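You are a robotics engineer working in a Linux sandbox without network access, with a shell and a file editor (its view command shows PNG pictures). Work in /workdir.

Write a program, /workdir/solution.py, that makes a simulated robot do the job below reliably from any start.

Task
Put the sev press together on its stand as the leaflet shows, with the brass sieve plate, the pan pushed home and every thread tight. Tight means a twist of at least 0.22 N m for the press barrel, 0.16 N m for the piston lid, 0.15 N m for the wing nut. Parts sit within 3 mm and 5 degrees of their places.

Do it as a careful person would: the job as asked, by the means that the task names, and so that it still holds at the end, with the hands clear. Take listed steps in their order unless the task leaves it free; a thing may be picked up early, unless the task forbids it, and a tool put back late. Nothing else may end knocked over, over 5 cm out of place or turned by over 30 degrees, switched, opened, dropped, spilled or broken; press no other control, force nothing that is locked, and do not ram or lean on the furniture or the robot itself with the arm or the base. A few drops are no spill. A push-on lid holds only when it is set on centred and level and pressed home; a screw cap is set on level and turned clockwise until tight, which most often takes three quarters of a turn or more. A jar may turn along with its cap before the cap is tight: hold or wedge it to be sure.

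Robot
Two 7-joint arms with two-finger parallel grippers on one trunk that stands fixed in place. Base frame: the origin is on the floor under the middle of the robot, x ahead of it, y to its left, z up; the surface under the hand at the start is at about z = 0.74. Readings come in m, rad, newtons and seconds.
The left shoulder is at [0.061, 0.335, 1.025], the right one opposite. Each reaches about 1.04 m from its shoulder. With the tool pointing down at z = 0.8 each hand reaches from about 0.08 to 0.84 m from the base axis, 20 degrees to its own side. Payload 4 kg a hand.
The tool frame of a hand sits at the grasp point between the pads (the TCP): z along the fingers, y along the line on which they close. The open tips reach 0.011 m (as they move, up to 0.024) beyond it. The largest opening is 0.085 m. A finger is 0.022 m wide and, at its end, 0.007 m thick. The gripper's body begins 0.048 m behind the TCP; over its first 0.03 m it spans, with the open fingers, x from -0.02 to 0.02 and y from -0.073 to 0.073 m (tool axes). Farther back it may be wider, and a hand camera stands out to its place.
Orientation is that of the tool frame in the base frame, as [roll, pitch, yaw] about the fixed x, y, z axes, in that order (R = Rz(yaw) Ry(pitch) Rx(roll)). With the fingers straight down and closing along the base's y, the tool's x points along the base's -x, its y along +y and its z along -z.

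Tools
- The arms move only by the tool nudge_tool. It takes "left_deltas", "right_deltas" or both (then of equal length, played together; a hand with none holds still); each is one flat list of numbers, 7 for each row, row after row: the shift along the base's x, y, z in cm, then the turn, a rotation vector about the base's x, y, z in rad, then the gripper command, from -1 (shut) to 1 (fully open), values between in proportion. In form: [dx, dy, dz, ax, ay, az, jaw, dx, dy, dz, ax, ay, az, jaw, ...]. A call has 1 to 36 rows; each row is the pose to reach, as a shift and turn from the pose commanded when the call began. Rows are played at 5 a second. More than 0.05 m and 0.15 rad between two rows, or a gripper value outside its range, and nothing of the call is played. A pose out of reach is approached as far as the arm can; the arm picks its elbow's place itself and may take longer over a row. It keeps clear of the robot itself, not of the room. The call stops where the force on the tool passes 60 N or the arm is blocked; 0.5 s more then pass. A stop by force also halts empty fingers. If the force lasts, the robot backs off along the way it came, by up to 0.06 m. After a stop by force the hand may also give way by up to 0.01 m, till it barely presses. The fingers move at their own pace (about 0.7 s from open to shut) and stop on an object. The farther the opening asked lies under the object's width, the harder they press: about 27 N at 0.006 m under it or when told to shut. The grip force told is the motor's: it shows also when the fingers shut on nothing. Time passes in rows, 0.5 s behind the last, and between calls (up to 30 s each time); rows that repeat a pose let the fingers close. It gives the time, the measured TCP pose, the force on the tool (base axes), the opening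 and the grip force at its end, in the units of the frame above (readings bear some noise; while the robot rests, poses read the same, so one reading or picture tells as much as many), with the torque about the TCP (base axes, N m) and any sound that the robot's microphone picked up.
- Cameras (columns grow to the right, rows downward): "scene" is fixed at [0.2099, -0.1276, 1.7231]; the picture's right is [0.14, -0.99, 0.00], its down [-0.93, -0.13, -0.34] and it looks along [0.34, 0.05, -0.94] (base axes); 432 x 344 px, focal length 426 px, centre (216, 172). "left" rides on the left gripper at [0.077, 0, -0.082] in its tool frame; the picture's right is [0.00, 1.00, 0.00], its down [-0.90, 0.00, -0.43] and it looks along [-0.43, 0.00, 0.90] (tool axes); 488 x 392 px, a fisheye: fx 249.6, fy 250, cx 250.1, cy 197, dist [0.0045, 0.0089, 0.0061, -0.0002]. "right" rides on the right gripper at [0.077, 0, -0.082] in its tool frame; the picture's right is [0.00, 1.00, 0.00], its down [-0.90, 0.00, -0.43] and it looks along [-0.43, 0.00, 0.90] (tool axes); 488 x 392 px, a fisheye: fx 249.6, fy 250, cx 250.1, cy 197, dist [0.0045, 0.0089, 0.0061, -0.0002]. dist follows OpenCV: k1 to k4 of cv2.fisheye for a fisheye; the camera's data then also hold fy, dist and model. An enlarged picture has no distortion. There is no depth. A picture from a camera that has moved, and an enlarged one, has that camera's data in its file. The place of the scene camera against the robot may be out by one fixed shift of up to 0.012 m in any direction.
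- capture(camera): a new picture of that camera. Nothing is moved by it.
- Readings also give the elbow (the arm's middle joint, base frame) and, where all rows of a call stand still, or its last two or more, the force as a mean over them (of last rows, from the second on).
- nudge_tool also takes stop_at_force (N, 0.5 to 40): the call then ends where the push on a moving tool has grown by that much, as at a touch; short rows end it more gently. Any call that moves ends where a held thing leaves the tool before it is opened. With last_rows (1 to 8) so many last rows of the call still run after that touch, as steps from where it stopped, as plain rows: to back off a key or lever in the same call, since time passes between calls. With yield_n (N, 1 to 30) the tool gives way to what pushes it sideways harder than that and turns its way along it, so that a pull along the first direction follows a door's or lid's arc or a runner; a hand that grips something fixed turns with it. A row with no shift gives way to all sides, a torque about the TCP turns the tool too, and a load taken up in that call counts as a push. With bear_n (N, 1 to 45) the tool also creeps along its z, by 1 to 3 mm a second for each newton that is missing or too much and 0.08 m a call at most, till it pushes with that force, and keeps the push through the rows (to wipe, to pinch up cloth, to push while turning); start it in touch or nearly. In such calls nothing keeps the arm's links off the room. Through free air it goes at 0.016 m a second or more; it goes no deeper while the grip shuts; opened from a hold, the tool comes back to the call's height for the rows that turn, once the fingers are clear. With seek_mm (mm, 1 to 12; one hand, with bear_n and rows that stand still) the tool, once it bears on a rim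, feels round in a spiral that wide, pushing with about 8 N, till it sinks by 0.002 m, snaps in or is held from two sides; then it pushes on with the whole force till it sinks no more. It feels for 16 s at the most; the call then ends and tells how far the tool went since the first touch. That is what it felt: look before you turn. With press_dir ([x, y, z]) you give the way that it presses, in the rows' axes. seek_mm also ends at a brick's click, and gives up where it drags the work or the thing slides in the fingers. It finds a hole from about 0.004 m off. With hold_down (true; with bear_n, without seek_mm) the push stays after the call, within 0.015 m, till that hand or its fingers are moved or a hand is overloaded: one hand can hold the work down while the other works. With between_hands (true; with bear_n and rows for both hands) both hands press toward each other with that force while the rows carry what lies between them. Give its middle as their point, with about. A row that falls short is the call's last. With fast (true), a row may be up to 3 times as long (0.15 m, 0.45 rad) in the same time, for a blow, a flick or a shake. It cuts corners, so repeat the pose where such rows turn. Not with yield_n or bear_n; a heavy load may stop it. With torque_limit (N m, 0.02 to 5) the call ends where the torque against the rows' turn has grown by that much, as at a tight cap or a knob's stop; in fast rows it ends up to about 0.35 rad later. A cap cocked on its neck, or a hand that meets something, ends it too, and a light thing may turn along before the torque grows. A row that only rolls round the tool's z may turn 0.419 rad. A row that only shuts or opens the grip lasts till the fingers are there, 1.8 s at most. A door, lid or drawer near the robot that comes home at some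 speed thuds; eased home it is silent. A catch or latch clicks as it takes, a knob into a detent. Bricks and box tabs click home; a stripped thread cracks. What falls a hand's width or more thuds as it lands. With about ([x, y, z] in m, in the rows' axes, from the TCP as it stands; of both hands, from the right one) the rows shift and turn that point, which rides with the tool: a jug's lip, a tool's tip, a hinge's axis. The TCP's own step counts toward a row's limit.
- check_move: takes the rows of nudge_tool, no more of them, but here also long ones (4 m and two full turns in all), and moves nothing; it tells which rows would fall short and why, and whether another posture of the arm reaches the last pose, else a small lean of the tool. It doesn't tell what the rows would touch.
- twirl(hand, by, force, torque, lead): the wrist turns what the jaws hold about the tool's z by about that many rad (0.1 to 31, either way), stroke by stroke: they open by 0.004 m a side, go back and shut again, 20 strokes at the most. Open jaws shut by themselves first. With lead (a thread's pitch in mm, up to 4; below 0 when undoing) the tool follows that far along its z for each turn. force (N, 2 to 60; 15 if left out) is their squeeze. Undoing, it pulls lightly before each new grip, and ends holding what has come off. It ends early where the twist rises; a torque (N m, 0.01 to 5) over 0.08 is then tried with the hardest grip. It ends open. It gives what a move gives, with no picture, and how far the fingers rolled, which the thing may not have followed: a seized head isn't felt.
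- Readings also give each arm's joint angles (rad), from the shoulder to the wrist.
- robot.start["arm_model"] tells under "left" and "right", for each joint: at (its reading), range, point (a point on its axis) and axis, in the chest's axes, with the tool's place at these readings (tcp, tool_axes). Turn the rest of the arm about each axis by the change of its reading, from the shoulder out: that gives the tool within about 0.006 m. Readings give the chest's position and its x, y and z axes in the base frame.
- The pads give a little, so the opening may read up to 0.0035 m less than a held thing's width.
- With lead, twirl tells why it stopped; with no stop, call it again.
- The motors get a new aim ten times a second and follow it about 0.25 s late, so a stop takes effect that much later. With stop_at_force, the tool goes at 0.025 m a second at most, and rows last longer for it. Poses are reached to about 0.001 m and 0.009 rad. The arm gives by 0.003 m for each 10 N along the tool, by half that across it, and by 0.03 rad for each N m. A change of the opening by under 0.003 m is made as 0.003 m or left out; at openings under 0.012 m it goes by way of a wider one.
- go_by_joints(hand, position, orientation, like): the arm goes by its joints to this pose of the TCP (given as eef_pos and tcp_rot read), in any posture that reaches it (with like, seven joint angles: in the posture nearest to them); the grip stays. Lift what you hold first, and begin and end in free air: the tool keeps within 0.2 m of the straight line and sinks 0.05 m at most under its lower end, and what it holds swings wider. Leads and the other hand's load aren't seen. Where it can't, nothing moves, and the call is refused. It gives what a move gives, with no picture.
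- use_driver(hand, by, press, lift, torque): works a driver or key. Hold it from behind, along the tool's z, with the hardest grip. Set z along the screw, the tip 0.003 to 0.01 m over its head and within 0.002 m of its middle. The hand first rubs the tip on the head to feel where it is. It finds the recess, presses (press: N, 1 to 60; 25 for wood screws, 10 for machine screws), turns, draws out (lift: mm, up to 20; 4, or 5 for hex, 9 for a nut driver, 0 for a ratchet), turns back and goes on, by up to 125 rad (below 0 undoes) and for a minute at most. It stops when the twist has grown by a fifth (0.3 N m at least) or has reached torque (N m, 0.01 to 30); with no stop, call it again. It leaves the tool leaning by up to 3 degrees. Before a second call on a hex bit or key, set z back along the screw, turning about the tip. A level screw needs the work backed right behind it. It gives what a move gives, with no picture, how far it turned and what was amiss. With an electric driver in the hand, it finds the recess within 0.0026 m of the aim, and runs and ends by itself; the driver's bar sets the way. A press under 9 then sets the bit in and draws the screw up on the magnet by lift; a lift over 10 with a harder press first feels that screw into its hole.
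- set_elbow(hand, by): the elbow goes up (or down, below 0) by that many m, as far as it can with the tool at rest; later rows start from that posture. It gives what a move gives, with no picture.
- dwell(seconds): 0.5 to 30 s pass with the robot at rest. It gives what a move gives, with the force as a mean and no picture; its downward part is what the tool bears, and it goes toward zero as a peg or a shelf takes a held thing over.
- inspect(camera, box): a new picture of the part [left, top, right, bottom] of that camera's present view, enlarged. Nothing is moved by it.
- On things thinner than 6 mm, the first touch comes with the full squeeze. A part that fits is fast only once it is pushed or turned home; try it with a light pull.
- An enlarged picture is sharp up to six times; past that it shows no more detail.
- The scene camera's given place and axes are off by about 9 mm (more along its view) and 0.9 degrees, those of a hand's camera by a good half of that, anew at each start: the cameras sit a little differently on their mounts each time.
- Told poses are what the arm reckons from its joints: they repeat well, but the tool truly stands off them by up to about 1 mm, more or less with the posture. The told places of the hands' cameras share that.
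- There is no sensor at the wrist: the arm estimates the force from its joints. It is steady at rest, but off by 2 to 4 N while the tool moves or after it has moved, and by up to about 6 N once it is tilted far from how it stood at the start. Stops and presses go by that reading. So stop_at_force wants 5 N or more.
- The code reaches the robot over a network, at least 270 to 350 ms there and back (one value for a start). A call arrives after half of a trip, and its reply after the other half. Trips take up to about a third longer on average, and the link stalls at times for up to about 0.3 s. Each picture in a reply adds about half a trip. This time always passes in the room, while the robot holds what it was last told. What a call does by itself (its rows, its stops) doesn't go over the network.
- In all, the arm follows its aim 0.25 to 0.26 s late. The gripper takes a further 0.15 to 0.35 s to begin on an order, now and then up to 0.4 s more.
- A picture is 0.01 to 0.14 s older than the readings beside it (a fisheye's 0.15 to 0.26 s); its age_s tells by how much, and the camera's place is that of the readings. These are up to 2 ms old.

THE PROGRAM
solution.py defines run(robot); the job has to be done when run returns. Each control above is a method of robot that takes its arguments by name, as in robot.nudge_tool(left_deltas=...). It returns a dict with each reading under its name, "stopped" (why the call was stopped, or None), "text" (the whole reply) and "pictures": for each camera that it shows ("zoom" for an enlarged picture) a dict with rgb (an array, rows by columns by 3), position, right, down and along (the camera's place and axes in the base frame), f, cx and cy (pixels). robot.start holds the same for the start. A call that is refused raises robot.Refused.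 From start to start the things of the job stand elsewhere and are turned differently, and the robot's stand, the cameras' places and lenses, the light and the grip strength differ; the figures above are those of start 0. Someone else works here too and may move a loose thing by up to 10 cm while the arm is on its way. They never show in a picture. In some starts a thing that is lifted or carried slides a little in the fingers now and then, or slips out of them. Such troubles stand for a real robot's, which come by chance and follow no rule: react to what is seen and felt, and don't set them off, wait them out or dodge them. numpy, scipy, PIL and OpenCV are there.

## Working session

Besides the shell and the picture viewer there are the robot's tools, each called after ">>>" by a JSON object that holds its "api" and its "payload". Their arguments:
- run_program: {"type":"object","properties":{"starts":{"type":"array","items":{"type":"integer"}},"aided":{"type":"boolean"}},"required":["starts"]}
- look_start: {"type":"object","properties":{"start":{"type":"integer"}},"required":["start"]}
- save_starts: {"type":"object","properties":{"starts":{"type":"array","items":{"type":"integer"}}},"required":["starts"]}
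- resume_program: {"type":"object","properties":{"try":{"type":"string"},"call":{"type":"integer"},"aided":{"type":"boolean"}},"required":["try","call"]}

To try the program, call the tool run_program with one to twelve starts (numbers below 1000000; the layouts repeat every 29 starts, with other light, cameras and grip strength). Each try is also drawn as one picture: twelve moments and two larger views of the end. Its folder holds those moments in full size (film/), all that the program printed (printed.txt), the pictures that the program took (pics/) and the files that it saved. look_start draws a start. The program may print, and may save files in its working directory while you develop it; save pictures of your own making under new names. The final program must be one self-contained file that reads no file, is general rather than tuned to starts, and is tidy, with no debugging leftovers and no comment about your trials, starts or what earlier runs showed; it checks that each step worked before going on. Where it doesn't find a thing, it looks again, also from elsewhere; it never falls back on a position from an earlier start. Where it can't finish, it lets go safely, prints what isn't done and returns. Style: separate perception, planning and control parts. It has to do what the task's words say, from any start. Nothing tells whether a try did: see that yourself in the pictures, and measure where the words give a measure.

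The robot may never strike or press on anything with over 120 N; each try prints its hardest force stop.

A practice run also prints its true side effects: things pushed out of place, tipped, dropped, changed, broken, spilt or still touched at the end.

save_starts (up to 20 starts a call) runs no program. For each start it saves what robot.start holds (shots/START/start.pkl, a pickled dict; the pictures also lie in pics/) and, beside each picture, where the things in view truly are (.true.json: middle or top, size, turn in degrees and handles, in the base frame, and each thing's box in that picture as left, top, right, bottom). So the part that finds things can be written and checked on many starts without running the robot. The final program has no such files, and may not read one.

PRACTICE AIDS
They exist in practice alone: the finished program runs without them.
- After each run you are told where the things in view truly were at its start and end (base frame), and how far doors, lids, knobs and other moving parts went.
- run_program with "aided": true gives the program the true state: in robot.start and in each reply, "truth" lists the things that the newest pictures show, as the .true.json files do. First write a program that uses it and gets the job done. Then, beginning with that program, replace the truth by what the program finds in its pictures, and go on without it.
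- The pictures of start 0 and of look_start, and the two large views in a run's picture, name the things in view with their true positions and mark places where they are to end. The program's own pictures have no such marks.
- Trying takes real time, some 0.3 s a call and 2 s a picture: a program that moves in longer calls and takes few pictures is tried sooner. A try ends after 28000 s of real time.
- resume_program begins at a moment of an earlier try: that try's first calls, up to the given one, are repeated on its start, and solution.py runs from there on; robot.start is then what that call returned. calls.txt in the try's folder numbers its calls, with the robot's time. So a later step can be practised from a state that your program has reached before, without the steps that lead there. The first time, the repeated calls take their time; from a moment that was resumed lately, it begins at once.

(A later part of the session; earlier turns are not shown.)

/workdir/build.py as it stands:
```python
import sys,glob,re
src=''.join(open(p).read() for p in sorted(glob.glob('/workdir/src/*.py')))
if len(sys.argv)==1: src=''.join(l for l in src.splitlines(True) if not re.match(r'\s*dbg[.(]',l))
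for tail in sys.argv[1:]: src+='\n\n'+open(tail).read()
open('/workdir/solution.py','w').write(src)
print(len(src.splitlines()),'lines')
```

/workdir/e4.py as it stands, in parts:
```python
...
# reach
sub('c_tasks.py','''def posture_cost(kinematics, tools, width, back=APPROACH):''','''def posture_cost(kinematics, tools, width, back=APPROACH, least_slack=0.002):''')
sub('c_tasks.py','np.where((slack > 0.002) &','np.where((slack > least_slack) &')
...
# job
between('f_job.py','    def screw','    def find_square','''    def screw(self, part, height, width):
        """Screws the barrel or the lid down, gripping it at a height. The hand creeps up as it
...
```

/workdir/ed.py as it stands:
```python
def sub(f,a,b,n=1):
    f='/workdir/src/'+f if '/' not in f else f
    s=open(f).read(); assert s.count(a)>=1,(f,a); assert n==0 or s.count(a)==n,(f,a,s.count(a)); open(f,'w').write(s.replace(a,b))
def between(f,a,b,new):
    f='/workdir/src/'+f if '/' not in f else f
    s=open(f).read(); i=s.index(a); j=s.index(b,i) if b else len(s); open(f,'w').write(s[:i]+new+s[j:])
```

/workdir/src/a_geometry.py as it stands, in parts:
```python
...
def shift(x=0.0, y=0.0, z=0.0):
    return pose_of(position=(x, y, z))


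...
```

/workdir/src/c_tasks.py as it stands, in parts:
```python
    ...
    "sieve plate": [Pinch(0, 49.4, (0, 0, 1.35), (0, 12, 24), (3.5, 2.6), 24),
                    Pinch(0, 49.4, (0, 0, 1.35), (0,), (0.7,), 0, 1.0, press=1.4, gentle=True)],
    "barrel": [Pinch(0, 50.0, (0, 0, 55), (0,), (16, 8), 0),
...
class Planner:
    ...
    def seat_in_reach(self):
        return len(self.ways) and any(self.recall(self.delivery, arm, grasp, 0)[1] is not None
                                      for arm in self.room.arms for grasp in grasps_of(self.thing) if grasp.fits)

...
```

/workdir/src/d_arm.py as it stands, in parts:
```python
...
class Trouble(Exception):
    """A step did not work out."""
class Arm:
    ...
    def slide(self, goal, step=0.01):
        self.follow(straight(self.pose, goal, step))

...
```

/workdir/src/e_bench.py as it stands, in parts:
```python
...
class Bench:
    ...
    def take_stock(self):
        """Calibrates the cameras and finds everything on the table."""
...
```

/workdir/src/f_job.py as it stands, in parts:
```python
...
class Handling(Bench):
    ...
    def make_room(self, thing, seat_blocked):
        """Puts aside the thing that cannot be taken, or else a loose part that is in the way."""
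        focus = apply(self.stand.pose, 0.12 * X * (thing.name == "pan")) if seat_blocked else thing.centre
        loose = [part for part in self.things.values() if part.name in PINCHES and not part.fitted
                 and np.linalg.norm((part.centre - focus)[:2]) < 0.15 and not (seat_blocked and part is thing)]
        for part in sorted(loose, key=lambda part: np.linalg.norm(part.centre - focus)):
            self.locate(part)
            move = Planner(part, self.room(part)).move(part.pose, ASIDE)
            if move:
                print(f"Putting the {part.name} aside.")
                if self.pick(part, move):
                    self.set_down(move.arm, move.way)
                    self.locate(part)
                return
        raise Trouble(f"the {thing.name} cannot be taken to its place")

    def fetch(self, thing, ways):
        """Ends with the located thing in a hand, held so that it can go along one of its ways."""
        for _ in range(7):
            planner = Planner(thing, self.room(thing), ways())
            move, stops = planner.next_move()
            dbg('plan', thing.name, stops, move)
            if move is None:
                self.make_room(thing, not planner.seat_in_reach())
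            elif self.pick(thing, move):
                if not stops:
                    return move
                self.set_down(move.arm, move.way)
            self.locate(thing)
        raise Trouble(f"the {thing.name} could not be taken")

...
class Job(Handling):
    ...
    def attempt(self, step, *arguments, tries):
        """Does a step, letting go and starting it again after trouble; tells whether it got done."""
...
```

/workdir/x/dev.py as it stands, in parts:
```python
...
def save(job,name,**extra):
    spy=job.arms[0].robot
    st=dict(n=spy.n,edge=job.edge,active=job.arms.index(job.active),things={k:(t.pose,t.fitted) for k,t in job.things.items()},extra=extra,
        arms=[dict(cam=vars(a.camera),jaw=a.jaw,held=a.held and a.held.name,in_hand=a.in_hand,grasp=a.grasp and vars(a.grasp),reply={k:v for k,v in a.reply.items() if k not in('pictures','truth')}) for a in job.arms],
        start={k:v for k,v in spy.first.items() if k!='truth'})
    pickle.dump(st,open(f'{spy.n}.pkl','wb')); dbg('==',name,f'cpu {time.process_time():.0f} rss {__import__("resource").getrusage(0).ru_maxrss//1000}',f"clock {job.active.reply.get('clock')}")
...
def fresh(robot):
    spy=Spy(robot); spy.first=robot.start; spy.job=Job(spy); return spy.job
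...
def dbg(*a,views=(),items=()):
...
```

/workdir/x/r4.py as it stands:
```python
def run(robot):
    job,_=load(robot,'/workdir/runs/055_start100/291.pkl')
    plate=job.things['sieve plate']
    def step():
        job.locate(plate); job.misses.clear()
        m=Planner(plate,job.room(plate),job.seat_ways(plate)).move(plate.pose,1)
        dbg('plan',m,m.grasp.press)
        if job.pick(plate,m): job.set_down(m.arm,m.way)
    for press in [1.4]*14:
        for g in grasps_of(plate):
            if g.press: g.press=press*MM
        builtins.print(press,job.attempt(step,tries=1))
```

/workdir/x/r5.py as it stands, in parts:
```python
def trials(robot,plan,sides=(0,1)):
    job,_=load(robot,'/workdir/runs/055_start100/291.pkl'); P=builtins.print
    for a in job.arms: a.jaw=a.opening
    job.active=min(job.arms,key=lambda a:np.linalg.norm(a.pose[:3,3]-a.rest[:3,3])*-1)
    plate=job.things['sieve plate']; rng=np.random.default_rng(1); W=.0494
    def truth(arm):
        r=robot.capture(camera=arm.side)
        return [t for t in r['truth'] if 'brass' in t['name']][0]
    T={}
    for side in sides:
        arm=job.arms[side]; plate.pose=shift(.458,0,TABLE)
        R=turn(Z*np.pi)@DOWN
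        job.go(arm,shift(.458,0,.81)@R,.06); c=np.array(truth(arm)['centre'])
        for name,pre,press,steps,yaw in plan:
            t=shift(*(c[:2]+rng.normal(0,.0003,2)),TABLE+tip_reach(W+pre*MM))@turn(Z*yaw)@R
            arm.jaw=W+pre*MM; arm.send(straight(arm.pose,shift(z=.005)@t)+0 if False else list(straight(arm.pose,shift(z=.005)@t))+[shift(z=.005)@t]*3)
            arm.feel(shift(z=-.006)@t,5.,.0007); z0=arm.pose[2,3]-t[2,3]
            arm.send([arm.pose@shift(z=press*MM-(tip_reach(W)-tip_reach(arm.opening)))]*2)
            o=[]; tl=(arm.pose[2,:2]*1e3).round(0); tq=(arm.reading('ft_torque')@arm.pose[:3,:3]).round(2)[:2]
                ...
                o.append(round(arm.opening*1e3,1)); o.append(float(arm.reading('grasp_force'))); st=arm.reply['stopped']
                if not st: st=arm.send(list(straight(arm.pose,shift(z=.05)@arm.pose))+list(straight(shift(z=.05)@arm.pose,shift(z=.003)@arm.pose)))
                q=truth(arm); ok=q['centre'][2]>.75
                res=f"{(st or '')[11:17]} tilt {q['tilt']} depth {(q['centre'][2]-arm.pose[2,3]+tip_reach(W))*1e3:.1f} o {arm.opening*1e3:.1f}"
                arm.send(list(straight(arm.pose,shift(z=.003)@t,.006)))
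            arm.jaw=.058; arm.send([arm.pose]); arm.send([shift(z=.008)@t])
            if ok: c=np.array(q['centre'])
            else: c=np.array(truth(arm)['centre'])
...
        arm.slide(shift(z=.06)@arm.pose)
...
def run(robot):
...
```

```bash
cd /workdir && python - <<'EOF'
s=open('x/r5.py').read()
s=s.replace("""            P(arm.side[0],name,'OK ' if ok else 'no ',tl,tq,f'z0 {z0*1e3:.1f} dz {dz*1e3:.1f}',o,res)""","""            dbg(arm.side[0],name,yaw,'OK ' if ok else 'no ',f'z0 {z0*1e3:.1f} dz {dz*1e3:.1f}',str(o),res); T.setdefault(name,[]).append(('Y' if ok else 'n')+('!' if len(o)>2 and o[-1]>10 else ''))""")
s=s.replace("    for side in sides:","    T={}\n    for side in sides:")
s=s.replace("        arm.slide(shift(z=.06)@arm.pose)\n","        arm.slide(shift(z=.06)@arm.pose)\n    for k,v in T.items(): P(k,sum('Y' in x for x in v),len(v),' '.join(v))\n")
s=s[:s.index('def run(')]+'''def run(robot):
    V=[('p1 s2',3,1,(-2,)),('p2 s2',3,2,(-2,)),('p1 s3',3,1,(-3,)),('p3 s3',3,3,(-3,)),('p2 s1.6',2,2,(-1.6,))]
    Y=[0,.75,0,-.75,-.3,.4]
    trials(robot,[(*V[k%5],Y[k%6]) for k in range(35)])
'''
open('x/r5.py','w').write(s)
EOF
grep -c "T.setdefault" x/r5.py; python build.py x/dev.py x/r5.py
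```

```text
1
2649 lines
```

>>> {"api": "resume_program", "payload": {"try": "060_start100", "call": 541, "aided": true}}

```text
start 100: the program ran to its end; ended at 2834 s after 715 calls; force stops 2, the hardest at 60 N; side effects: none; picture: runs/066_start100/film.png
truly, at the start (base frame, m): press stand middle [0.625, 0.042, 0.777], turned -113.0 degrees; catch pan middle [0.679, 0.331, 0.771], turned -151.0 degrees; lugged cup middle [0.555, 0.331, 0.762], turned -34.0 degrees; brass sieve plate middle [0.605, 0.215, 0.759], turned -87.0 degrees; crank middle [0.572, -0.298, 0.759], turned -3.0 degrees; press barrel middle [0.651, -0.13, 0.787], turned -90.0 degrees; piston lid middle [0.674, -0.218, 0.779], turned -177.0 degrees; wing nut middle [0.473, -0.139, 0.747], turned 151.0 degrees; barrel board middle [0.606, -0.18, 0.748], turned -90.0 degrees; cup and plate board middle [0.612, 0.276, 0.749], turned -87.0 degrees; steel slot plate middle [0.68, 0.219, 0.759], turned -87.0 degrees
truly, at the end (base frame, m): press stand middle [0.611, 0.04, 0.777], turned -112.0 degrees; catch pan middle [0.627, 0.034, 0.769], turned -113.0 degrees; lugged cup middle [0.637, 0.03, 0.808], turned -112.0 degrees; brass sieve plate middle [0.453, -0.018, 0.741], turned -99.0 degrees; crank middle [0.572, -0.298, 0.759], turned -3.0 degrees; press barrel middle [0.651, -0.13, 0.787], turned -90.0 degrees; piston lid middle [0.674, -0.218, 0.779], turned -177.0 degrees; wing nut middle [0.473, -0.139, 0.747], turned 151.0 degrees; barrel board middle [0.606, -0.18, 0.748], turned -90.0 degrees; steel slot plate middle [0.68, 0.219, 0.759], turned -87.0 degrees; cup and plate board middle [0.612, 0.276, 0.749], turned -87.0 degrees;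 press leaflet middle [0.871, -0.048, 0.873], turned -82.0 degrees
p1 s2 9 14 Y Y n Y Y Y Y n n Y n Y! Y n
p2 s2 4 14 n Y! n n n n n n n! n Y! Y Y! n
p1 s3 11 14 Y n Y Y Y! Y Y Y Y n Y Y n Y
p3 s3 6 14 Y! Y Y! n! Y n! n n Y n Y! n n! n
p2 s1.6 7 14 n! Y! Y! n Y! n n n Y Y! n Y n Y!
```

```bash
cd /workdir && python - <<'EOF'
from ed import *
sub('c_tasks.py','press=1.4, gentle=True)','press=1.0, gentle=True)')
sub('f_job.py','''            if move is None:
                self.make_room(thing, not planner.seat_in_reach())''','''            if move is None and thing.name == "sieve plate" and self.misses:
                self.misses.clear()
            elif move is None:
                self.make_room(thing, not planner.seat_in_reach())''')
sub('f_job.py','''                return
        raise Trouble(f"the {thing.name} cannot be taken to its place")''','''                return
        self.misses.clear()
        raise Trouble(f"the {thing.name} cannot be taken to its place")''')
s=open('x/r4.py').read()
s=s.replace('[1.4]*14','[1.0]*14')
open('x/r4.py','w').write(s)
EOF
python build.py x/dev.py x/r4.py; diff -r bak_052 src | grep -c '^[<>]'; sed -n 8,50p src/f_job.py
```

```text
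2626 lines
107
    def pick(self, thing, move):
        """Takes a thing; gives False, with the hand still empty, if things round it have moved."""
        arm, grasp = move.arm, move.grasp
        self.go(arm, move.source @ grasp.tool @ shift(z=-APPROACH), move.opening)
        for stray in self.strays(arm.picture(), thing):
            before = stray.centre
            self.locate(stray)
            if np.linalg.norm(stray.centre - before) > 0.004:
                return False
        self.go(arm, move.source @ grasp.tool @ shift(z=-APPROACH))
        view, others = arm.picture(thing.centre, thing.shape.radius + 0.01), self.bodies(thing)
        source = refine(thing.shape, move.source, [view], (2.5, 1.5, 1.2), others, STILL)
        dbg('hover', thing.name, agreement(thing.shape, source, [view], others) / thing.match, source, move.source, views=[view], items=[(thing.shape, source)] + others)
        if agreement(thing.shape, source, [view], others) < 0.6 * thing.match:
            return False
        tool = source @ grasp.tool
        self.misses.append(tool)
        if grasp.gentle:
            arm.set_jaw(grasp.width + 0.003)
        if grasp.press:
            tool = self.touch_floor(arm, tool, grasp)
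        elif arm.feel(tool):
            raise Trouble(f"the hand met something on its way to the {thing.name}")
        if grasp.rough:
            arm.set_jaw(0)
        if not (arm.gripping if grasp.rough else arm.grip(grasp.width, grasp.gentle)):
            raise Trouble(f"the fingers did not get hold of the {thing.name}")
        self.misses.pop()
        dbg('grip', arm.opening, grasp.width, arm.reading('contact_force'))
        off = apply(inverse(tool), arm.pose[:3, 3])
        arm.held, arm.grasp, arm.in_hand = thing, grasp, shift(-off[0], 0, -off[2]) @ inverse(tool) @ source
        self.overviews = []
        arm.slide(shift(z=0.03) @ arm.pose, 0.006)
        return True

    @staticmethod
    def touch_floor(arm, tool, grasp):
        """Levels the fingers and lowers them so that their tips will bear on the floor as they shut."""
        tool = turn(swing(tool[:3, 1], tool[:3, 1] * [1, 1, 0]), apply(tool, tip_reach(grasp.width) * Z)) @ tool
        swing_out = tip_reach(grasp.width) - tip_reach(arm.opening)
        arm.slide(tool @ shift(z=-0.03))
        if arm.feel(tool @ shift(z=-0.001)) or arm.feel(tool @ shift(z=swing_out + 0.007), 5.0, 0.0007):
            arm.send([arm.pose @ shift(z=grasp.press - swing_out)])
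```

>>> {"api": "resume_program", "payload": {"try": "055_start100", "call": 291, "aided": true}}

```text
start 100: the program ran to its end; ended at 1712 s after 308 calls; force stops 0; side effects: none; picture: runs/067_start100/film.png
truly, at the start (base frame, m): press stand middle [0.625, 0.042, 0.777], turned -113.0 degrees; catch pan middle [0.679, 0.331, 0.771], turned -151.0 degrees; lugged cup middle [0.555, 0.331, 0.762], turned -34.0 degrees; brass sieve plate middle [0.605, 0.215, 0.759], turned -87.0 degrees; crank middle [0.572, -0.298, 0.759], turned -3.0 degrees; press barrel middle [0.651, -0.13, 0.787], turned -90.0 degrees; piston lid middle [0.674, -0.218, 0.779], turned -177.0 degrees; wing nut middle [0.473, -0.139, 0.747], turned 151.0 degrees; barrel board middle [0.606, -0.18, 0.748], turned -90.0 degrees; cup and plate board middle [0.612, 0.276, 0.749], turned -87.0 degrees; steel slot plate middle [0.68, 0.219, 0.759], turned -87.0 degrees
truly, at the end (base frame, m): press stand middle [0.611, 0.04, 0.777], turned -112.0 degrees; catch pan middle [0.627, 0.034, 0.769], turned -113.0 degrees; lugged cup middle [0.637, 0.03, 0.808], turned -112.0 degrees; brass sieve plate middle [0.459, -0.001, 0.741], turned -96.0 degrees; crank middle [0.572, -0.298, 0.759], turned -3.0 degrees; press barrel middle [0.651, -0.13, 0.787], turned -90.0 degrees; piston lid middle [0.674, -0.218, 0.779], turned -177.0 degrees; wing nut middle [0.473, -0.139, 0.747], turned 151.0 degrees; barrel board middle [0.606, -0.18, 0.748], turned -90.0 degrees; steel slot plate middle [0.68, 0.219, 0.759], turned -87.0 degrees; cup and plate board middle [0.612, 0.276, 0.749], turned -87.0 degrees; press leaflet middle [0.871, -0.048, 0.873], turned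 -82.0 degrees
1.0 True
1.0 True
1.0 True
1.0 True
1.0 True
Trouble: the right arm was stopped: stopped in row 4 (right hand): the held thing left the tool; the commanded pose is now the measured one.
1.0 False
1.0 True
Trouble: the right arm was stopped: stopped in row 4 (right hand): the held thing left the tool; the commanded pose is now the measured one.
1.0 False
1.0 True
1.0 True
Trouble: the fingers did not get hold of the sieve plate.
1.0 False
Trouble: the fingers did not get hold of the sieve plate.
1.0 False
1.0 True
1.0 True
```

```bash
cd /workdir && python - <<'EOF'
from ed import *
sub('f_job.py','''            if move is None and thing.name == "sieve plate" and self.misses:
                self.misses.clear()
            elif move is None:
''','''            if move is None:
''')
sub('f_job.py','''        """Puts aside the thing that cannot be taken, or else a loose part that is in the way."""''','''        """Puts aside the thing that cannot be taken, or else a loose part that is in the way. If there
        is none, the pinches that have missed get another chance."""''')
EOF
python build.py && python lint.py && awk 'length>120{print FILENAME":"FNR": "length}' solution.py; python -c "import solution"; grep -c dbg solution.py; cp solution.py final_068.py; rm -rf bak_068; cp -r src bak_068; diff final_053.py solution.py | grep '^>' | cut -c1-130
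```

```text
2507 lines
0
>     """The pose moved up or down onto the table or a support (prisms and their pose), if it is
>     within 3 mm of resting."""
>     for prisms, place in supports:
>         for prism in prisms:
>     lean with which the part can be fitted; how far the tips are pressed onto the floor, if they
>     have to touch it. A gentle pinch is for an edge so thin that a full squeeze would ride over it."""
>     press: float = 0.0
>     gentle: bool = False
>                     Pinch(0, 49.4, (0, 0, 1.35), (0,), (0.7,), 0, 1.0, press=1.0, gentle=True)],
>                  Pinch(0, 35.4, (0, 0, 15), (120,), (3.5,), press=0.6),
>                  *[Pinch(roll, 35.4, (0, 0, 15), (80, 90), (6,), press=0.6) for roll in (0, 9, -9, 17, -17)]],
>     press: float = 0.0
>     gentle: bool = False
>         return shift(z=0.8 * MM * (self.press > 0)) @ poses @ self.tool
>             length = 5 * MM if pinch.press else contact_length(thing.shape, tool, width)
>                     grasps.append(Grasp(side, width, cost + 0.6 * blocks_view, fits, pinch.press * MM, pinch.gentle))
>                 if grasp.press:
>     def grip(self, width, gentle=False):
>         self.set_jaw(width - (0.003 if gentle else 0.0065))
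>         supports = [(board.shape.prisms, board.pose) for board in self.boards]
>         if thing is not self.stand:
>             supports.append((self.stand.shape.prisms[:1], self.stand.pose))
>         thing.pose = settled(thing.shape, pose, supports)
>         if grasp.gentle:
>             arm.set_jaw(grasp.width + 0.003)
>         if grasp.press:
>             tool = self.touch_floor(arm, tool, grasp)
>         if not (arm.gripping if grasp.rough else arm.grip(grasp.width, grasp.gentle)):
>     def touch_floor(arm, tool, grasp):
>         """Levels the fingers and lowers them so that their tips will bear on the floor as they shut."""
>         tool = turn(swing(tool[:3, 1], tool[:3, 1] * [1, 1, 0]), apply(tool, tip_reach(grasp.width) * Z)) @ tool
>         swing_out = tip_reach(grasp.width) - tip_reach(arm.opening)
>             arm.send([arm.pose @ shift(z=grasp.press - swing_out)])
>         """Puts aside the thing that cannot be taken, or else a loose part that is in the way. If there
>         is none, the pinches that have missed get another chance."""
>         self.misses.clear()
```

>>> {"api": "run_program", "payload": {"starts": [108,109,110,111,112,113,114,115], "aided": false}}

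```text
start 108: the program ran to its end; ended at 897 s after 382 calls; force stops 0; side effects: none; picture: runs/068_start108/film.png
truly, at the start (base frame, m): press stand middle [0.712, -0.082, 0.777], turned 1.0 degrees; catch pan middle [0.759, 0.225, 0.771], turned -90.0 degrees; lugged cup middle [0.605, 0.073, 0.76], turned 123.0 degrees; brass sieve plate middle [0.706, 0.11, 0.759], turned -90.0 degrees; crank middle [0.718, -0.352, 0.769], turned -84.0 degrees; press barrel middle [0.724, -0.212, 0.775], turned -121.0 degrees; piston lid middle [0.796, -0.304, 0.779], turned -94.0 degrees; wing nut middle [0.637, -0.421, 0.747], turned -103.0 degrees; barrel board middle [0.706, -0.28, 0.748], turned -90.0 degrees; cup and plate board middle [0.716, 0.17, 0.749], turned -90.0 degrees; steel slot plate middle [0.781, 0.11, 0.759], turned -90.0 degrees
truly, at the end (base frame, m): press stand middle [0.775, -0.053, 0.777], turned -3.0 degrees; catch pan middle [0.777, -0.035, 0.769], turned -3.0 degrees; lugged cup middle [0.776, -0.026, 0.808], turned 177.0 degrees; brass sieve plate middle [0.776, -0.026, 0.805], turned -119.0 degrees; crank middle [0.718, -0.352, 0.769], turned -84.0 degrees; press barrel middle [0.724, -0.212, 0.775], turned -121.0 degrees; piston lid middle [0.796, -0.304, 0.779], turned -94.0 degrees; wing nut middle [0.637, -0.421, 0.747], turned -103.0 degrees; barrel board middle [0.706, -0.28, 0.748], turned -90.0 degrees
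Looking for the stand.
Trouble: no hand can get there.
Trouble: no hand can get there.
Trouble: no hand can get there.
Trouble: no hand can get there.
Trouble: no hand can get there.
Trouble: no hand can get there.
Trouble: no hand can get there.
Trouble: no hand can get there.
Trouble: no hand can get there.
Trouble: no hand can get there.
Trouble: no hand can get there.
Trouble: no hand can get there.
Trouble: no hand can get there.
Trouble: no hand can get there.
Trouble: no hand can get there.
Trouble: no hand can get there.
Trouble: no hand can get there.
Trouble: no hand can get there.
Trouble: no hand can get there.
Trouble: no hand can get there.
Trouble: no hand can get there.
Trouble: no hand can get there.
Trouble: no hand can get there.
Trouble: no hand can get there.
Trouble: no hand can get there.
Trouble: no hand can get there.
Trouble: no hand can get there.
Trouble: no hand can get there.
Not done: sieve plate, barrel, lid, crank, wing nut.

start 109: the program ran to its end; ended at 1892 s after 693 calls; force stops 0; side effects: none; picture: runs/068_start109/film.png
truly, at the start (base frame, m): press stand middle [0.642, 0.044, 0.777], turned -95.0 degrees; catch pan middle [0.633, 0.321, 0.771], turned 56.0 degrees; lugged cup middle [0.524, 0.246, 0.762], turned 92.0 degrees; brass sieve plate middle [0.607, 0.196, 0.759], turned -86.0 degrees; crank middle [0.511, -0.201, 0.769], turned 59.0 degrees; press barrel middle [0.699, -0.107, 0.775], turned -132.0 degrees; piston lid middle [0.688, -0.255, 0.779], turned -68.0 degrees; wing nut middle [0.498, -0.314, 0.747], turned -54.0 degrees; cup and plate board middle [0.613, 0.256, 0.749], turned -86.0 degrees; barrel board middle [0.606, -0.18, 0.748], turned -90.0 degrees; steel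 slot plate middle [0.682, 0.201, 0.759], turned -86.0 degrees
truly, at the end (base frame, m): press stand middle [0.629, 0.046, 0.777], turned -94.0 degrees; catch pan middle [0.646, 0.043, 0.769], turned -94.0 degrees; lugged cup middle [0.657, 0.045, 0.808], turned 85.0 degrees; crank middle [0.669, 0.072, 0.941], turned 65.0 degrees; press barrel middle [0.657, 0.045, 0.844], turned -99.0 degrees; piston lid middle [0.657, 0.045, 0.904], turned 65.0 degrees; wing nut middle [0.657, 0.045, 0.944], turned 62.0 degrees; cup and plate board middle [0.613, 0.256, 0.749], turned -86.0 degrees; barrel board middle [0.606, -0.18, 0.748], turned -90.0 degrees; steel slot plate middle [0.682, 0.201, 0.759], turned -86.0 degrees
Trouble: the left arm was stopped: stopped in row 7 (left hand): the held thing left the tool; the commanded pose is now the measured one.
Looking for the sieve plate.
Trouble: the fingers did not get hold of the sieve plate.
Trouble: the fingers did not get hold of the sieve plate.
The press is assembled.

start 110: the program ran to its end; ended at 1765 s after 697 calls; force stops 0; side effects: none; picture: runs/068_start110/film.png
truly, at the start (base frame, m): press stand middle [0.554, -0.017, 0.777], turned -96.0 degrees; catch pan middle [0.707, 0.273, 0.771], turned -116.0 degrees; lugged cup middle [0.596, 0.271, 0.762], turned -91.0 degrees; brass sieve plate middle [0.653, 0.171, 0.759], turned -91.0 degrees; crank middle [0.553, -0.353, 0.766], turned -135.0 degrees; press barrel middle [0.643, -0.097, 0.765], turned -30.0 degrees; piston lid middle [0.845, -0.2, 0.759], turned -114.0 degrees; wing nut middle [0.542, -0.178, 0.752], turned 9.0 degrees; barrel board middle [0.654, -0.239, 0.748], turned -91.0 degrees; cup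 and plate board middle [0.664, 0.231, 0.749], turned -91.0 degrees; steel slot plate middle [0.728, 0.17, 0.759], turned -91.0 degrees
truly, at the end (base frame, m): press stand middle [0.554, -0.017, 0.777], turned -96.0 degrees; catch pan middle [0.571, -0.019, 0.769], turned -96.0 degrees; lugged cup middle [0.581, -0.02, 0.808], turned -97.0 degrees; crank middle [0.564, 0.005, 0.941], turned 123.0 degrees; press barrel middle [0.581, -0.02, 0.844], turned 124.0 degrees; piston lid middle [0.581, -0.02, 0.904], turned -56.0 degrees; wing nut middle [0.581, -0.02, 0.944], turned 21.0 degrees; barrel board middle [0.654, -0.239, 0.748], turned -91.0 degrees; cup and plate board middle [0.664, 0.231, 0.749], turned -91.0 degrees
Trouble: the left arm was stopped: stopped in row 5 (left hand): the held thing left the tool; the commanded pose is now the measured one.
Trouble: the left arm was stopped: stopped in row 6 (left hand): the held thing left the tool; the commanded pose is now the measured one.
Putting the lid aside.
The press is assembled.

start 111: the program ran to its end; ended at 1672 s after 552 calls; force stops 0; side effects: none; picture: runs/068_start111/film.png
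truly, at the start (base frame, m): press stand middle [0.652, 0.081, 0.777], turned -97.0 degrees; catch pan middle [0.709, 0.375, 0.771], turned -90.0 degrees; lugged cup middle [0.57, 0.235, 0.762], turned -80.0 degrees; brass sieve plate middle [0.656, 0.26, 0.759], turned -90.0 degrees; crank middle [0.533, -0.215, 0.764], turned 137.0 degrees; press barrel middle [0.695, -0.107, 0.775], turned 78.0 degrees; piston lid middle [0.681, -0.221, 0.779], turned -31.0 degrees; wing nut middle [0.575, -0.16, 0.757], turned -31.0 degrees; barrel board middle [0.656, -0.14, 0.748], turned -86.0 degrees; cup and plate board middle [0.666, 0.32, 0.749], turned -90.0 degrees
truly, at the end (base frame, m): press stand middle [0.637, 0.083, 0.777], turned -97.0 degrees; catch pan middle [0.654, 0.081, 0.769], turned -97.0 degrees; lugged cup middle [0.664, 0.079, 0.808], turned -98.0 degrees; crank middle [0.659, 0.109, 0.941], turned 99.0 degrees; press barrel middle [0.664, 0.079, 0.844], turned -85.0 degrees; piston lid middle [0.664, 0.079, 0.904], turned -80.0 degrees; wing nut middle [0.664, 0.079, 0.944], turned 80.0 degrees; cup and plate board middle [0.666, 0.32, 0.749], turned -90.0 degrees; steel slot plate middle [0.731, 0.26, 0.759], turned -90.0 degrees
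The press is assembled.

start 112: the program ran to its end; ended at 1606 s after 559 calls; force stops 0; side effects: none; picture: runs/068_start112/film.png
truly, at the start (base frame, m): press stand middle [0.682, -0.067, 0.777], turned -83.0 degrees; catch pan middle [0.781, 0.219, 0.771], turned -24.0 degrees; lugged cup middle [0.664, 0.2, 0.762], turned -73.0 degrees; brass sieve plate middle [0.71, 0.109, 0.759], turned -91.0 degrees; crank middle [0.641, -0.272, 0.777], turned -51.0 degrees; press barrel middle [0.803, -0.209, 0.775], turned 116.0 degrees; piston lid middle [0.737, -0.302, 0.779], turned -120.0 degrees; wing nut middle [0.643, -0.431, 0.747], turned -158.0 degrees; barrel board middle [0.706, -0.28, 0.748], turned -90.0 degrees; cup and plate board middle [0.722, 0.169, 0.749], turned -91.0 degrees
truly, at the end (base frame, m): press stand middle [0.637, -0.07, 0.777], turned -83.0 degrees; catch pan middle [0.655, -0.068, 0.769], turned -83.0 degrees; lugged cup middle [0.665, -0.066, 0.808], turned -84.0 degrees; brass sieve plate middle [0.665, -0.066, 0.805], turned -112.0 degrees; crank middle [0.666, -0.096, 0.941], turned -89.0 degrees; press barrel middle [0.665, -0.066, 0.844], turned -118.0 degrees; piston lid middle [0.665, -0.066, 0.904], turned -178.0 degrees; wing nut middle [0.665, -0.066, 0.944], turned 41.0 degrees; barrel board middle [0.706, -0.28, 0.748], turned -90.0 degrees
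The press is assembled.

start 113: the program ran to its end; ended at 1757 s after 608 calls; force stops 0; side effects: none; picture: runs/068_start113/film.png
truly, at the start (base frame, m): press stand middle [0.658, 0.005, 0.777], turned 171.0 degrees; catch pan middle [0.659, 0.275, 0.771], turned -90.0 degrees; lugged cup middle [0.515, 0.257, 0.762], turned -104.0 degrees; brass sieve plate middle [0.606, 0.16, 0.759], turned -90.0 degrees; crank middle [0.538, -0.255, 0.769], turned 173.0 degrees; press barrel middle [0.696, -0.167, 0.775], turned 129.0 degrees; piston lid middle [0.698, -0.336, 0.779], turned -3.0 degrees; wing nut middle [0.504, -0.305, 0.757], turned 127.0 degrees; barrel board middle [0.606, -0.228, 0.748], turned -99.0 degrees; cup and plate board middle [0.616, 0.22, 0.749], turned -90.0 degrees; steel slot plate middle [0.681, 0.16, 0.759], turned -90.0 degrees
truly, at the end (base frame, m): press stand middle [0.645, 0.003, 0.777], turned 173.0 degrees; catch pan middle [0.643, -0.015, 0.769], turned 173.0 degrees; lugged cup middle [0.641, -0.024, 0.808], turned 173.0 degrees; crank middle [0.663, -0.045, 0.941], turned -45.0 degrees; press barrel middle [0.641, -0.024, 0.844], turned -108.0 degrees; piston lid middle [0.641, -0.024, 0.904], turned -44.0 degrees; wing nut middle [0.641, -0.024, 0.944], turned -53.0 degrees; barrel board middle [0.606, -0.228, 0.748], turned -99.0 degrees; cup and plate board middle [0.616, 0.22, 0.749], turned -90.0 degrees
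Looking for the lid.
Setting the press upright.
The press is assembled.

start 114: the program ran to its end; ended at 1817 s after 636 calls; force stops 0; side effects: none; picture: runs/068_start114/film.png
truly, at the start (base frame, m): press stand middle [0.626, 0.094, 0.777], turned 104.0 degrees; catch pan middle [0.663, 0.364, 0.771], turned -90.0 degrees; lugged cup middle [0.523, 0.335, 0.762], turned -93.0 degrees; brass sieve plate middle [0.609, 0.249, 0.759], turned -90.0 degrees; crank middle [0.468, -0.127, 0.759], turned 75.0 degrees; press barrel middle [0.667, -0.071, 0.775], turned -119.0 degrees; piston lid middle [0.703, -0.213, 0.769], turned 101.0 degrees; wing nut middle [0.557, -0.284, 0.747], turned 137.0 degrees; barrel board middle [0.606, -0.13, 0.748], turned -90.0 degrees; cup and plate board middle [0.62, 0.309, 0.749], turned -90.0 degrees; steel slot plate middle [0.684, 0.249, 0.759], turned -90.0 degrees
truly, at the end (base frame, m): press stand middle [0.626, 0.094, 0.777], turned 104.0 degrees; catch pan middle [0.609, 0.09, 0.769], turned 104.0 degrees; lugged cup middle [0.599, 0.087, 0.808], turned 103.0 degrees; crank middle [0.598, 0.117, 0.941], turned 92.0 degrees; press barrel middle [0.6, 0.087, 0.844], turned -101.0 degrees; piston lid middle [0.6, 0.087, 0.904], turned 93.0 degrees; wing nut middle [0.6, 0.087, 0.944], turned -119.0 degrees; cup and plate board middle [0.62, 0.309, 0.749], turned -90.0 degrees; steel slot plate middle [0.684, 0.249, 0.759], turned -90.0 degrees; barrel board middle [0.606, -0.129, 0.748], turned -90.0 degrees
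Trouble: the left arm was stopped: stopped in row 5 (left hand): the held thing left the tool; the commanded pose is now the measured one.
Trouble: the left arm was stopped: stopped in row 6 (left hand): the held thing left the tool; the commanded pose is now the measured one.
Trouble: the left arm was stopped: stopped in row 6 (left hand): the held thing left the tool; the commanded pose is now the measured one.
The press is assembled.

start 115: the program ran to its end; ended at 1743 s after 602 calls; force stops 0; side effects: none; picture: runs/068_start115/film.png
truly, at the start (base frame, m): press stand middle [0.651, 0.09, 0.777], turned -90.0 degrees; catch pan middle [0.718, 0.367, 0.771], turned -94.0 degrees; lugged cup middle [0.567, 0.23, 0.762], turned -96.0 degrees; brass sieve plate middle [0.658, 0.255, 0.759], turned -94.0 degrees; crank middle [0.652, -0.094, 0.769], turned 4.0 degrees; press barrel middle [0.658, -0.034, 0.775], turned -157.0 degrees; piston lid middle [0.656, -0.258, 0.77], turned -139.0 degrees; wing nut middle [0.592, -0.169, 0.757], turned -91.0 degrees; barrel board middle [0.656, -0.13, 0.748], turned -90.0 degrees; cup and plate board middle [0.672, 0.314, 0.749], turned -94.0 degrees; steel slot plate middle [0.733, 0.25, 0.759], turned -94.0 degrees
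truly, at the end (base frame, m): press stand middle [0.654, 0.123, 0.777], turned -88.0 degrees; catch pan middle [0.672, 0.123, 0.769], turned -88.0 degrees; lugged cup middle [0.681, 0.125, 0.808], turned -89.0 degrees; crank middle [0.695, 0.098, 0.941], turned -63.0 degrees; press barrel middle [0.681, 0.125, 0.844], turned -60.0 degrees; piston lid middle [0.681, 0.125, 0.904], turned -152.0 degrees; wing nut middle [0.681, 0.125, 0.944], turned -161.0 degrees; cup and plate board middle [0.671, 0.314, 0.749], turned -94.0 degrees
Looking for the stand.
Putting the wing nut aside.
The press is assembled.
```

View /workdir/runs/068_start108/film.png

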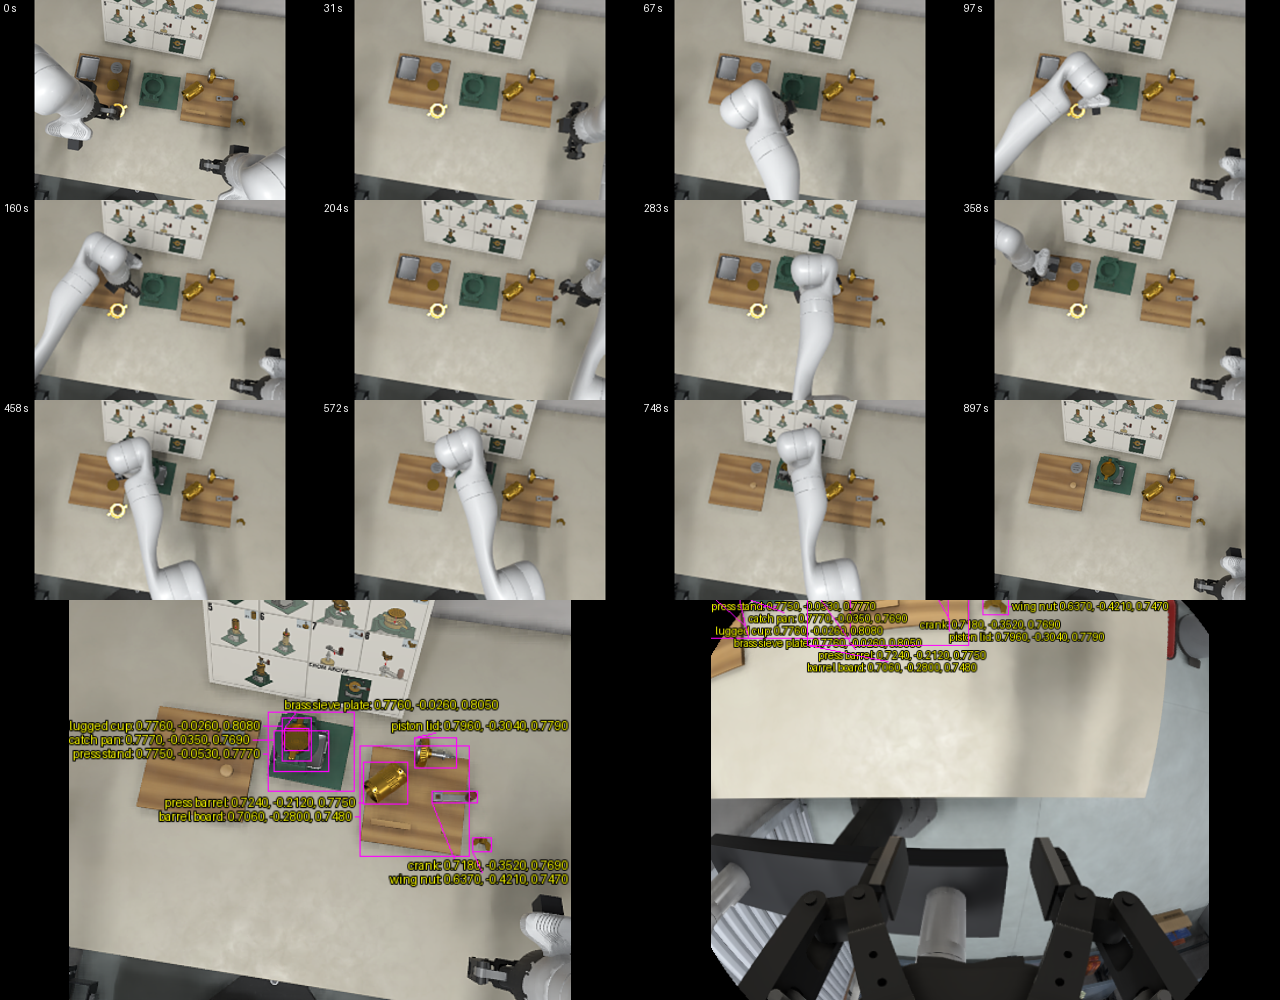

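```bash
cd /workdir && cat src/c_reach.py | sed -n 1,110p; cat t5.py | head -40
```

```text
# ======================================================================================
# Planning
# ======================================================================================

ROOM = (-0.75, 0.53)
FOREARM = Shape([Prism(circle(82, sides=10), (-75, 260), BLACK)], 20.0)
DETOURS = ((0, 0), (0.09, 0), (0.13, 0), (0.09, 0.05), (0.17, 0), (0.13, 0.06), (0.24, 0), (0.17, 0.1),
           (0.24, 0.05), (0.24, 0.12), (0.24, 0.2), (0.3, 0.12), (0.3, 0.25), (0.05, 0), (0.05, 0.05))


class Kinematics:
    """An arm's posture for a tool pose, with the elbow at the top of its circle."""

    def __init__(self, model, chest):
        points = np.array(model["point"])
        self.shoulder = np.array([*points[0, :2], points[1, 2]]) + chest
        self.upper = np.linalg.norm(points[3] - points[1])
        self.fore = np.linalg.norm(points[5] - points[3])
        self.hand = np.linalg.norm(model["tcp"] - points[5])
        self.outward = np.sign(self.shoulder[1])
        self.barred = []

    def wrist(self, poses):
        return poses[..., :3, 3] - self.hand * poses[..., :3, 2]

    def posture(self, poses):
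        """The elbow's place, the wrist's distance, and the forearm twist, wrist bend and roll."""
        poses = np.asarray(poses)
        tool_x, tool_z = poses[..., :3, 0], poses[..., :3, 2]
        wrist = self.wrist(poses)
        span = np.linalg.norm(wrist - self.shoulder, axis=-1, keepdims=True)
        along = (wrist - self.shoulder) / span
        hinge = unit(np.cross(Z, along))
        foot = (self.upper ** 2 - self.fore ** 2 + span ** 2) / (2 * span)
        rise = np.sqrt(np.maximum(self.upper ** 2 - foot ** 2, 0))
        elbow = self.shoulder + foot * along + rise * np.cross(along, hinge)
        forearm = unit(wrist - elbow)
        pitch_axis = unit(np.cross(forearm, tool_z))
        twist = np.arctan2(np.sum(np.cross(hinge, pitch_axis) * forearm, -1), np.sum(hinge * pitch_axis, -1))
        bend = np.arccos(np.clip(np.sum(forearm * tool_z, -1), -1, 1))
        roll = np.arctan2(-np.sum(pitch_axis * tool_x, -1), np.sum(np.cross(tool_z, pitch_axis) * tool_x, -1))
        return elbow, span[..., 0], twist, bend, roll

    def forearm(self, pose):
        wrist = self.wrist(pose)
        return FOREARM, shift(*wrist) @ turn(swing(Z, self.posture(pose)[0] - wrist))

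    def limb(self, load, pose):
        """What the tool carries and the forearm, as bodies."""
        return carried(load, pose) + [self.forearm(pose)]

    def roll(self, poses):
        return self.posture(poses)[4]

    def slack(self, poses, any_roll=False):
        """How far the poses are inside the reach: in m, with 0.1 m for each rad of joint travel. The
        wrist keeps off the trunk, and off the places where the arm has fallen short."""
        _, span, twist, bend, roll = self.posture(poses)
        wrist = self.wrist(np.asarray(poses))
        angles = [2.3 - np.abs(twist), bend - 0.4, 1.92 - bend, 2.7 - np.abs(roll) * (not any_roll)]
        return np.min([self.upper + self.fore - 0.011 - span, span - 0.3, 0.1 * np.min(angles, axis=0),
                       wrist[..., 0] - 0.26 + np.maximum(self.outward * wrist[..., 1] - 0.1, 0),
                       *(np.linalg.norm(wrist - place, axis=-1) - 0.03 for place in self.barred)], axis=0)

    def joints(self, pose):
        elbow, span, twist, bend, roll = self.posture(pose)
        upper = elbow - self.shoulder
        ahead = unit((self.wrist(pose) - self.shoulder) * [1, 1, 0])
        crook = np.arccos((span ** 2 - self.upper ** 2 - self.fore ** 2) / (2 * self.upper * self.fore))
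        angles = [-self.outward * heading(ahead), np.arctan2(upper @ ahead, upper[2]), 0.0, crook,
                  self.outward * twist, bend, self.outward * roll]
        return [float(angle) for angle in angles]

    def blend(self, start, end):
        """Poses from start to end, rolling the way round that keeps the last joint off its stop."""
        tilt = swing(start[:3, 2], end[:3, 2])
        rest = inverse(turn(tilt) @ start) @ end
        spin = heading(rest[:3, 0])
        for _ in range(2):
            travel = np.linalg.norm(end[:3, 3] - start[:3, 3])
            count = int(max(travel / 0.03, np.hypot(spin, np.linalg.norm(tilt)) / 0.11)) + 1
            path = np.array([turn(tilt * t) @ start @ turn(Z * spin * t) for t in np.linspace(0, 1, count + 1)])
            path[:, :3, 3] = np.linspace(start[:3, 3], end[:3, 3], count + 1)
            rolls = self.roll(path)
            wraps = np.round((np.unwrap(rolls)[-1] - rolls[-1]) / (2 * np.pi))
            if not wraps:
                break
            spin -= 2 * np.pi * wraps
        return path[1:]


def straight(start, end, step=0.03):
    """Poses along the short way from start to end."""
    rotvec = rotvec_between(start, end)
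    travel = end[:3, 3] - start[:3, 3]
    count = int(max(np.linalg.norm(travel) / step, np.linalg.norm(rotvec) / 0.11)) + 1
    return np.array([shift(*(travel * t)) @ turn(rotvec * t, start[:3, 3]) @ start
                     for t in np.linspace(0, 1, count + 1)[1:]])


def clearance(moving, obstacles, limit=0.03, floor=TABLE):
    """The least distance of the moving bodies from the obstacles, the table and the room."""
    for shape, pose in moving:
        corners = apply(pose, shape.corners)
        limit = min(limit, corners[:, 2].min() - floor, ROOM[1] - corners[:, 1].max(),
                    corners[:, 1].min() - ROOM[0])
        for obstacle in obstacles:
            if limit > 0:
                limit = gap_between((shape, pose), obstacle, limit)
    return limit
from lib import *
class A:
    def __init__(s,st,side):
        s.side=side; s.kinematics=Kinematics(st['arm_model'][side],st['chest position']); s.rest=shift(.42,.38*s.kinematics.outward,1.06)@turn(Z*np.pi)@DOWN
T0=press_things()
for s in map(int,sys.argv[1:]):
    d,cams,sp=calibrated(s); T={t.name:t for t in T0}; res=pickle.load(open(f'data/found{s}.pkl','rb'))
    st=pickle.load(open(f'shots/{s}/start.pkl','rb')); arms=[A(st,k) for k in('left','right')]
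    for k,t in T.items():
        t.pose=res.get(k); t.fitted=False
    T['stand'].pose=sp
    vs=[mk(x,cams) for x in d['views'] if x['tag']=='press barrel']
    if knurl_balance(T['barrel'].pose,vs)<0: T['barrel'].pose=T['barrel'].pose@turn(X*np.pi,T['barrel'].shape.centre)
    for k in('large board','small board'):
        tr=d['truth'][NAMES[k]]; T[k].pose=shift(*tr['centre'][:2],TABLE)@turn(Z*np.radians(tr['yaw']+90))
    for k in PINCHES: T[k].pose=settled(T[k].shape,T[k].pose,[T[b].body for b in('large board','small board')])
    def room(*w):
        isf=lambda t:t.fitted or 'board' in t.name or t.name=='stand'
        return Surroundings(arms,[t.body for t in T.values() if isf(t) and t not in w],[t.body for t in T.values() if t not in w and not isf(t)],T['small board'].pose[0,3]-.385,[])
    stand=T['stand']; others=[t.body for t in T.values() if t is not stand]
    step=stand_shift(stand,arms,others,.012)*.88; line=f'{s} shift {(step*1e3).round()}'
    if step.any():
        k,p=drags(stand.pose,step); b=room(stand).best_stroke(k,.036,p); line+=f' drag {b is not None}'; stand.pose=shift(*step)@stand.pose
    line+=f" slack {max(a.kinematics.slack(shift(*stand.pose[:3,3]+HIGHEST_WORK*Z)@DOWN,True) for a in arms)*1e3:.0f}"
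    line+=f" push {room(T['pan']).best_stroke(pushes(stand.pose@PAN_HOME),0) is not None}"
    for n in ['pan','cup','sieve plate','barrel','lid','crank','wing nut']:
        th=T[n]
        ways=pan_ways(th.shape,stand.pose,[t.body for t in T.values() if t not in(th,stand)]) if n=='pan' else ways_down(SEATS[n],T[SEATS[n].base].pose)
        line+=f' | {n.split()[-1]}:'
        for it in range(4):
            t0=time.time(); pl=Planner(th,room(th),ways); m,stops=pl.next_move()
            if m is None:
                line+=f' NONE seat{int(bool(pl.seat_in_reach()))}'; m=pl.move(th.pose,ASIDE); stops=-1
                if m is None or not pl.seat_in_reach(): line+=' STUCK'; break
            lean=lambda p:np.degrees(np.arccos(-(p@m.grasp.tool)[2,2]))
            line+=f' [{stops}{m.arm.side[0]} c{m.cost:.1f} {lean(m.source):.0f}>{lean(m.way[0]):.0f} w{m.grasp.width*1e3:.0f}'+(f' {time.time()-t0:.0f}s' if time.time()-t0>3 else '')+']'
            if not stops: break
            th.pose=rested(th,m.way[-1])
            if stops<0:
                r=min(th.rests,key=lambda r:abs(r[0][2,2]-th.pose[2,2])+abs(r[0][2,1]-th.pose[2,1])*(th.folds==1))[0]; th.pose=shift(*th.centre[:2],TABLE)@r
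```

```bash
cd /workdir && cat > x/r6.py <<'EOF'
def run(robot):
    job=fresh(robot); job.take_stock(); save(job,'stock')
    job.attempt(job.draw_stand_near,tries=2); save(job,'end')
EOF
python build.py x/dev.py x/r6.py
```

```text
2616 lines
```

>>> {"api": "run_program", "payload": {"starts": [108], "aided": true}}

```text
start 108: the program ran to its end; ended at 259 s after 98 calls; force stops 0; side effects: none; picture: runs/069_start108/film.png
truly, at the start (base frame, m): press stand middle [0.712, -0.082, 0.777], turned 1.0 degrees; catch pan middle [0.759, 0.225, 0.771], turned -90.0 degrees; lugged cup middle [0.605, 0.073, 0.76], turned 123.0 degrees; brass sieve plate middle [0.706, 0.11, 0.759], turned -90.0 degrees; crank middle [0.718, -0.352, 0.769], turned -84.0 degrees; press barrel middle [0.724, -0.212, 0.775], turned -121.0 degrees; piston lid middle [0.796, -0.304, 0.779], turned -94.0 degrees; wing nut middle [0.637, -0.421, 0.747], turned -103.0 degrees; barrel board middle [0.706, -0.28, 0.748], turned -90.0 degrees; cup and plate board middle [0.716, 0.17, 0.749], turned -90.0 degrees; steel slot plate middle [0.781, 0.11, 0.759], turned -90.0 degrees
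truly, at the end (base frame, m): press stand middle [0.67, -0.092, 0.777], turned 1.0 degrees; catch pan middle [0.759, 0.225, 0.771], turned -90.0 degrees; lugged cup middle [0.605, 0.073, 0.76], turned 123.0 degrees; brass sieve plate middle [0.706, 0.11, 0.759], turned -90.0 degrees; crank middle [0.718, -0.352, 0.769], turned -84.0 degrees; press barrel middle [0.724, -0.212, 0.775], turned -121.0 degrees; piston lid middle [0.796, -0.304, 0.779], turned -94.0 degrees; wing nut middle [0.637, -0.421, 0.747], turned -103.0 degrees; steel slot plate middle [0.781, 0.11, 0.759], turned -90.0 degrees; cup and plate board middle [0.716, 0.17, 0.749], turned -90.0 degrees; barrel board middle [0.706, -0.28, 0.748], turned -90.0 degrees; press leaflet middle [0.982, -0.028, 0.873], turned -93.0 degrees
```

```bash
cd /workdir && tail -14 runs/069_start108/log.txt | cut -c1-150; ls runs/069_start108/*.pkl
```

```text
52 examine pan 0.49 at[759 225 772] tilt0 yaw180 err[0 0 1] T0,-90
56 examine cup 0.58 at[605  73 760] tilt17 yaw123 err[0 0 0] T17,123
60 examine sieve plate 0.61 at[706 110 760] tilt0 yaw3 err[0 0 1] T0,-90
65 examine slot plate 0.72 at[781 110 760] tilt0 yaw-11 err[0 0 1] T0,-90
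70 examine barrel 0.42 at[ 724 -212  775] tilt90 yaw-135 err[0 0 0] T90,-121
74 examine crank 0.46 at[ 718 -351  769] tilt0 yaw-84 err[0 1 0] T0,-84
78 examine lid 0.49 at[ 795 -304  778] tilt90 yaw-1 err[-1  0 -1] T90,-94
83 examine wing nut 0.42 at[ 637 -420  747] tilt90 yaw-103 err[0 1 0] T90,-103
83 == stock cpu 78 rss 313 clock 220.9
87 examine stand 0.43 at[712 -81 776] tilt0 yaw-89 err[ 0  1 -1] T0,1 d[-0.2  1.4 -0.8] 0.2deg
92 MOVED press stand [-42. -10.   0.] yaw 1.00 1.00 tilt 0 0
92 drag [-48.4  -7.3   0. ] [-43.3  -9.6   0.2] [10.9  1.  -2.5]
98 examine stand 0.41 at[669 -91 776] tilt0 yaw-89 err[-1  1 -1] T0,1 d[ 0.5 -0.1 -1.3] 0.2deg
98 == end cpu 78 rss 314 clock 258.6
runs/069_start108/83.pkl
runs/069_start108/98.pkl
```

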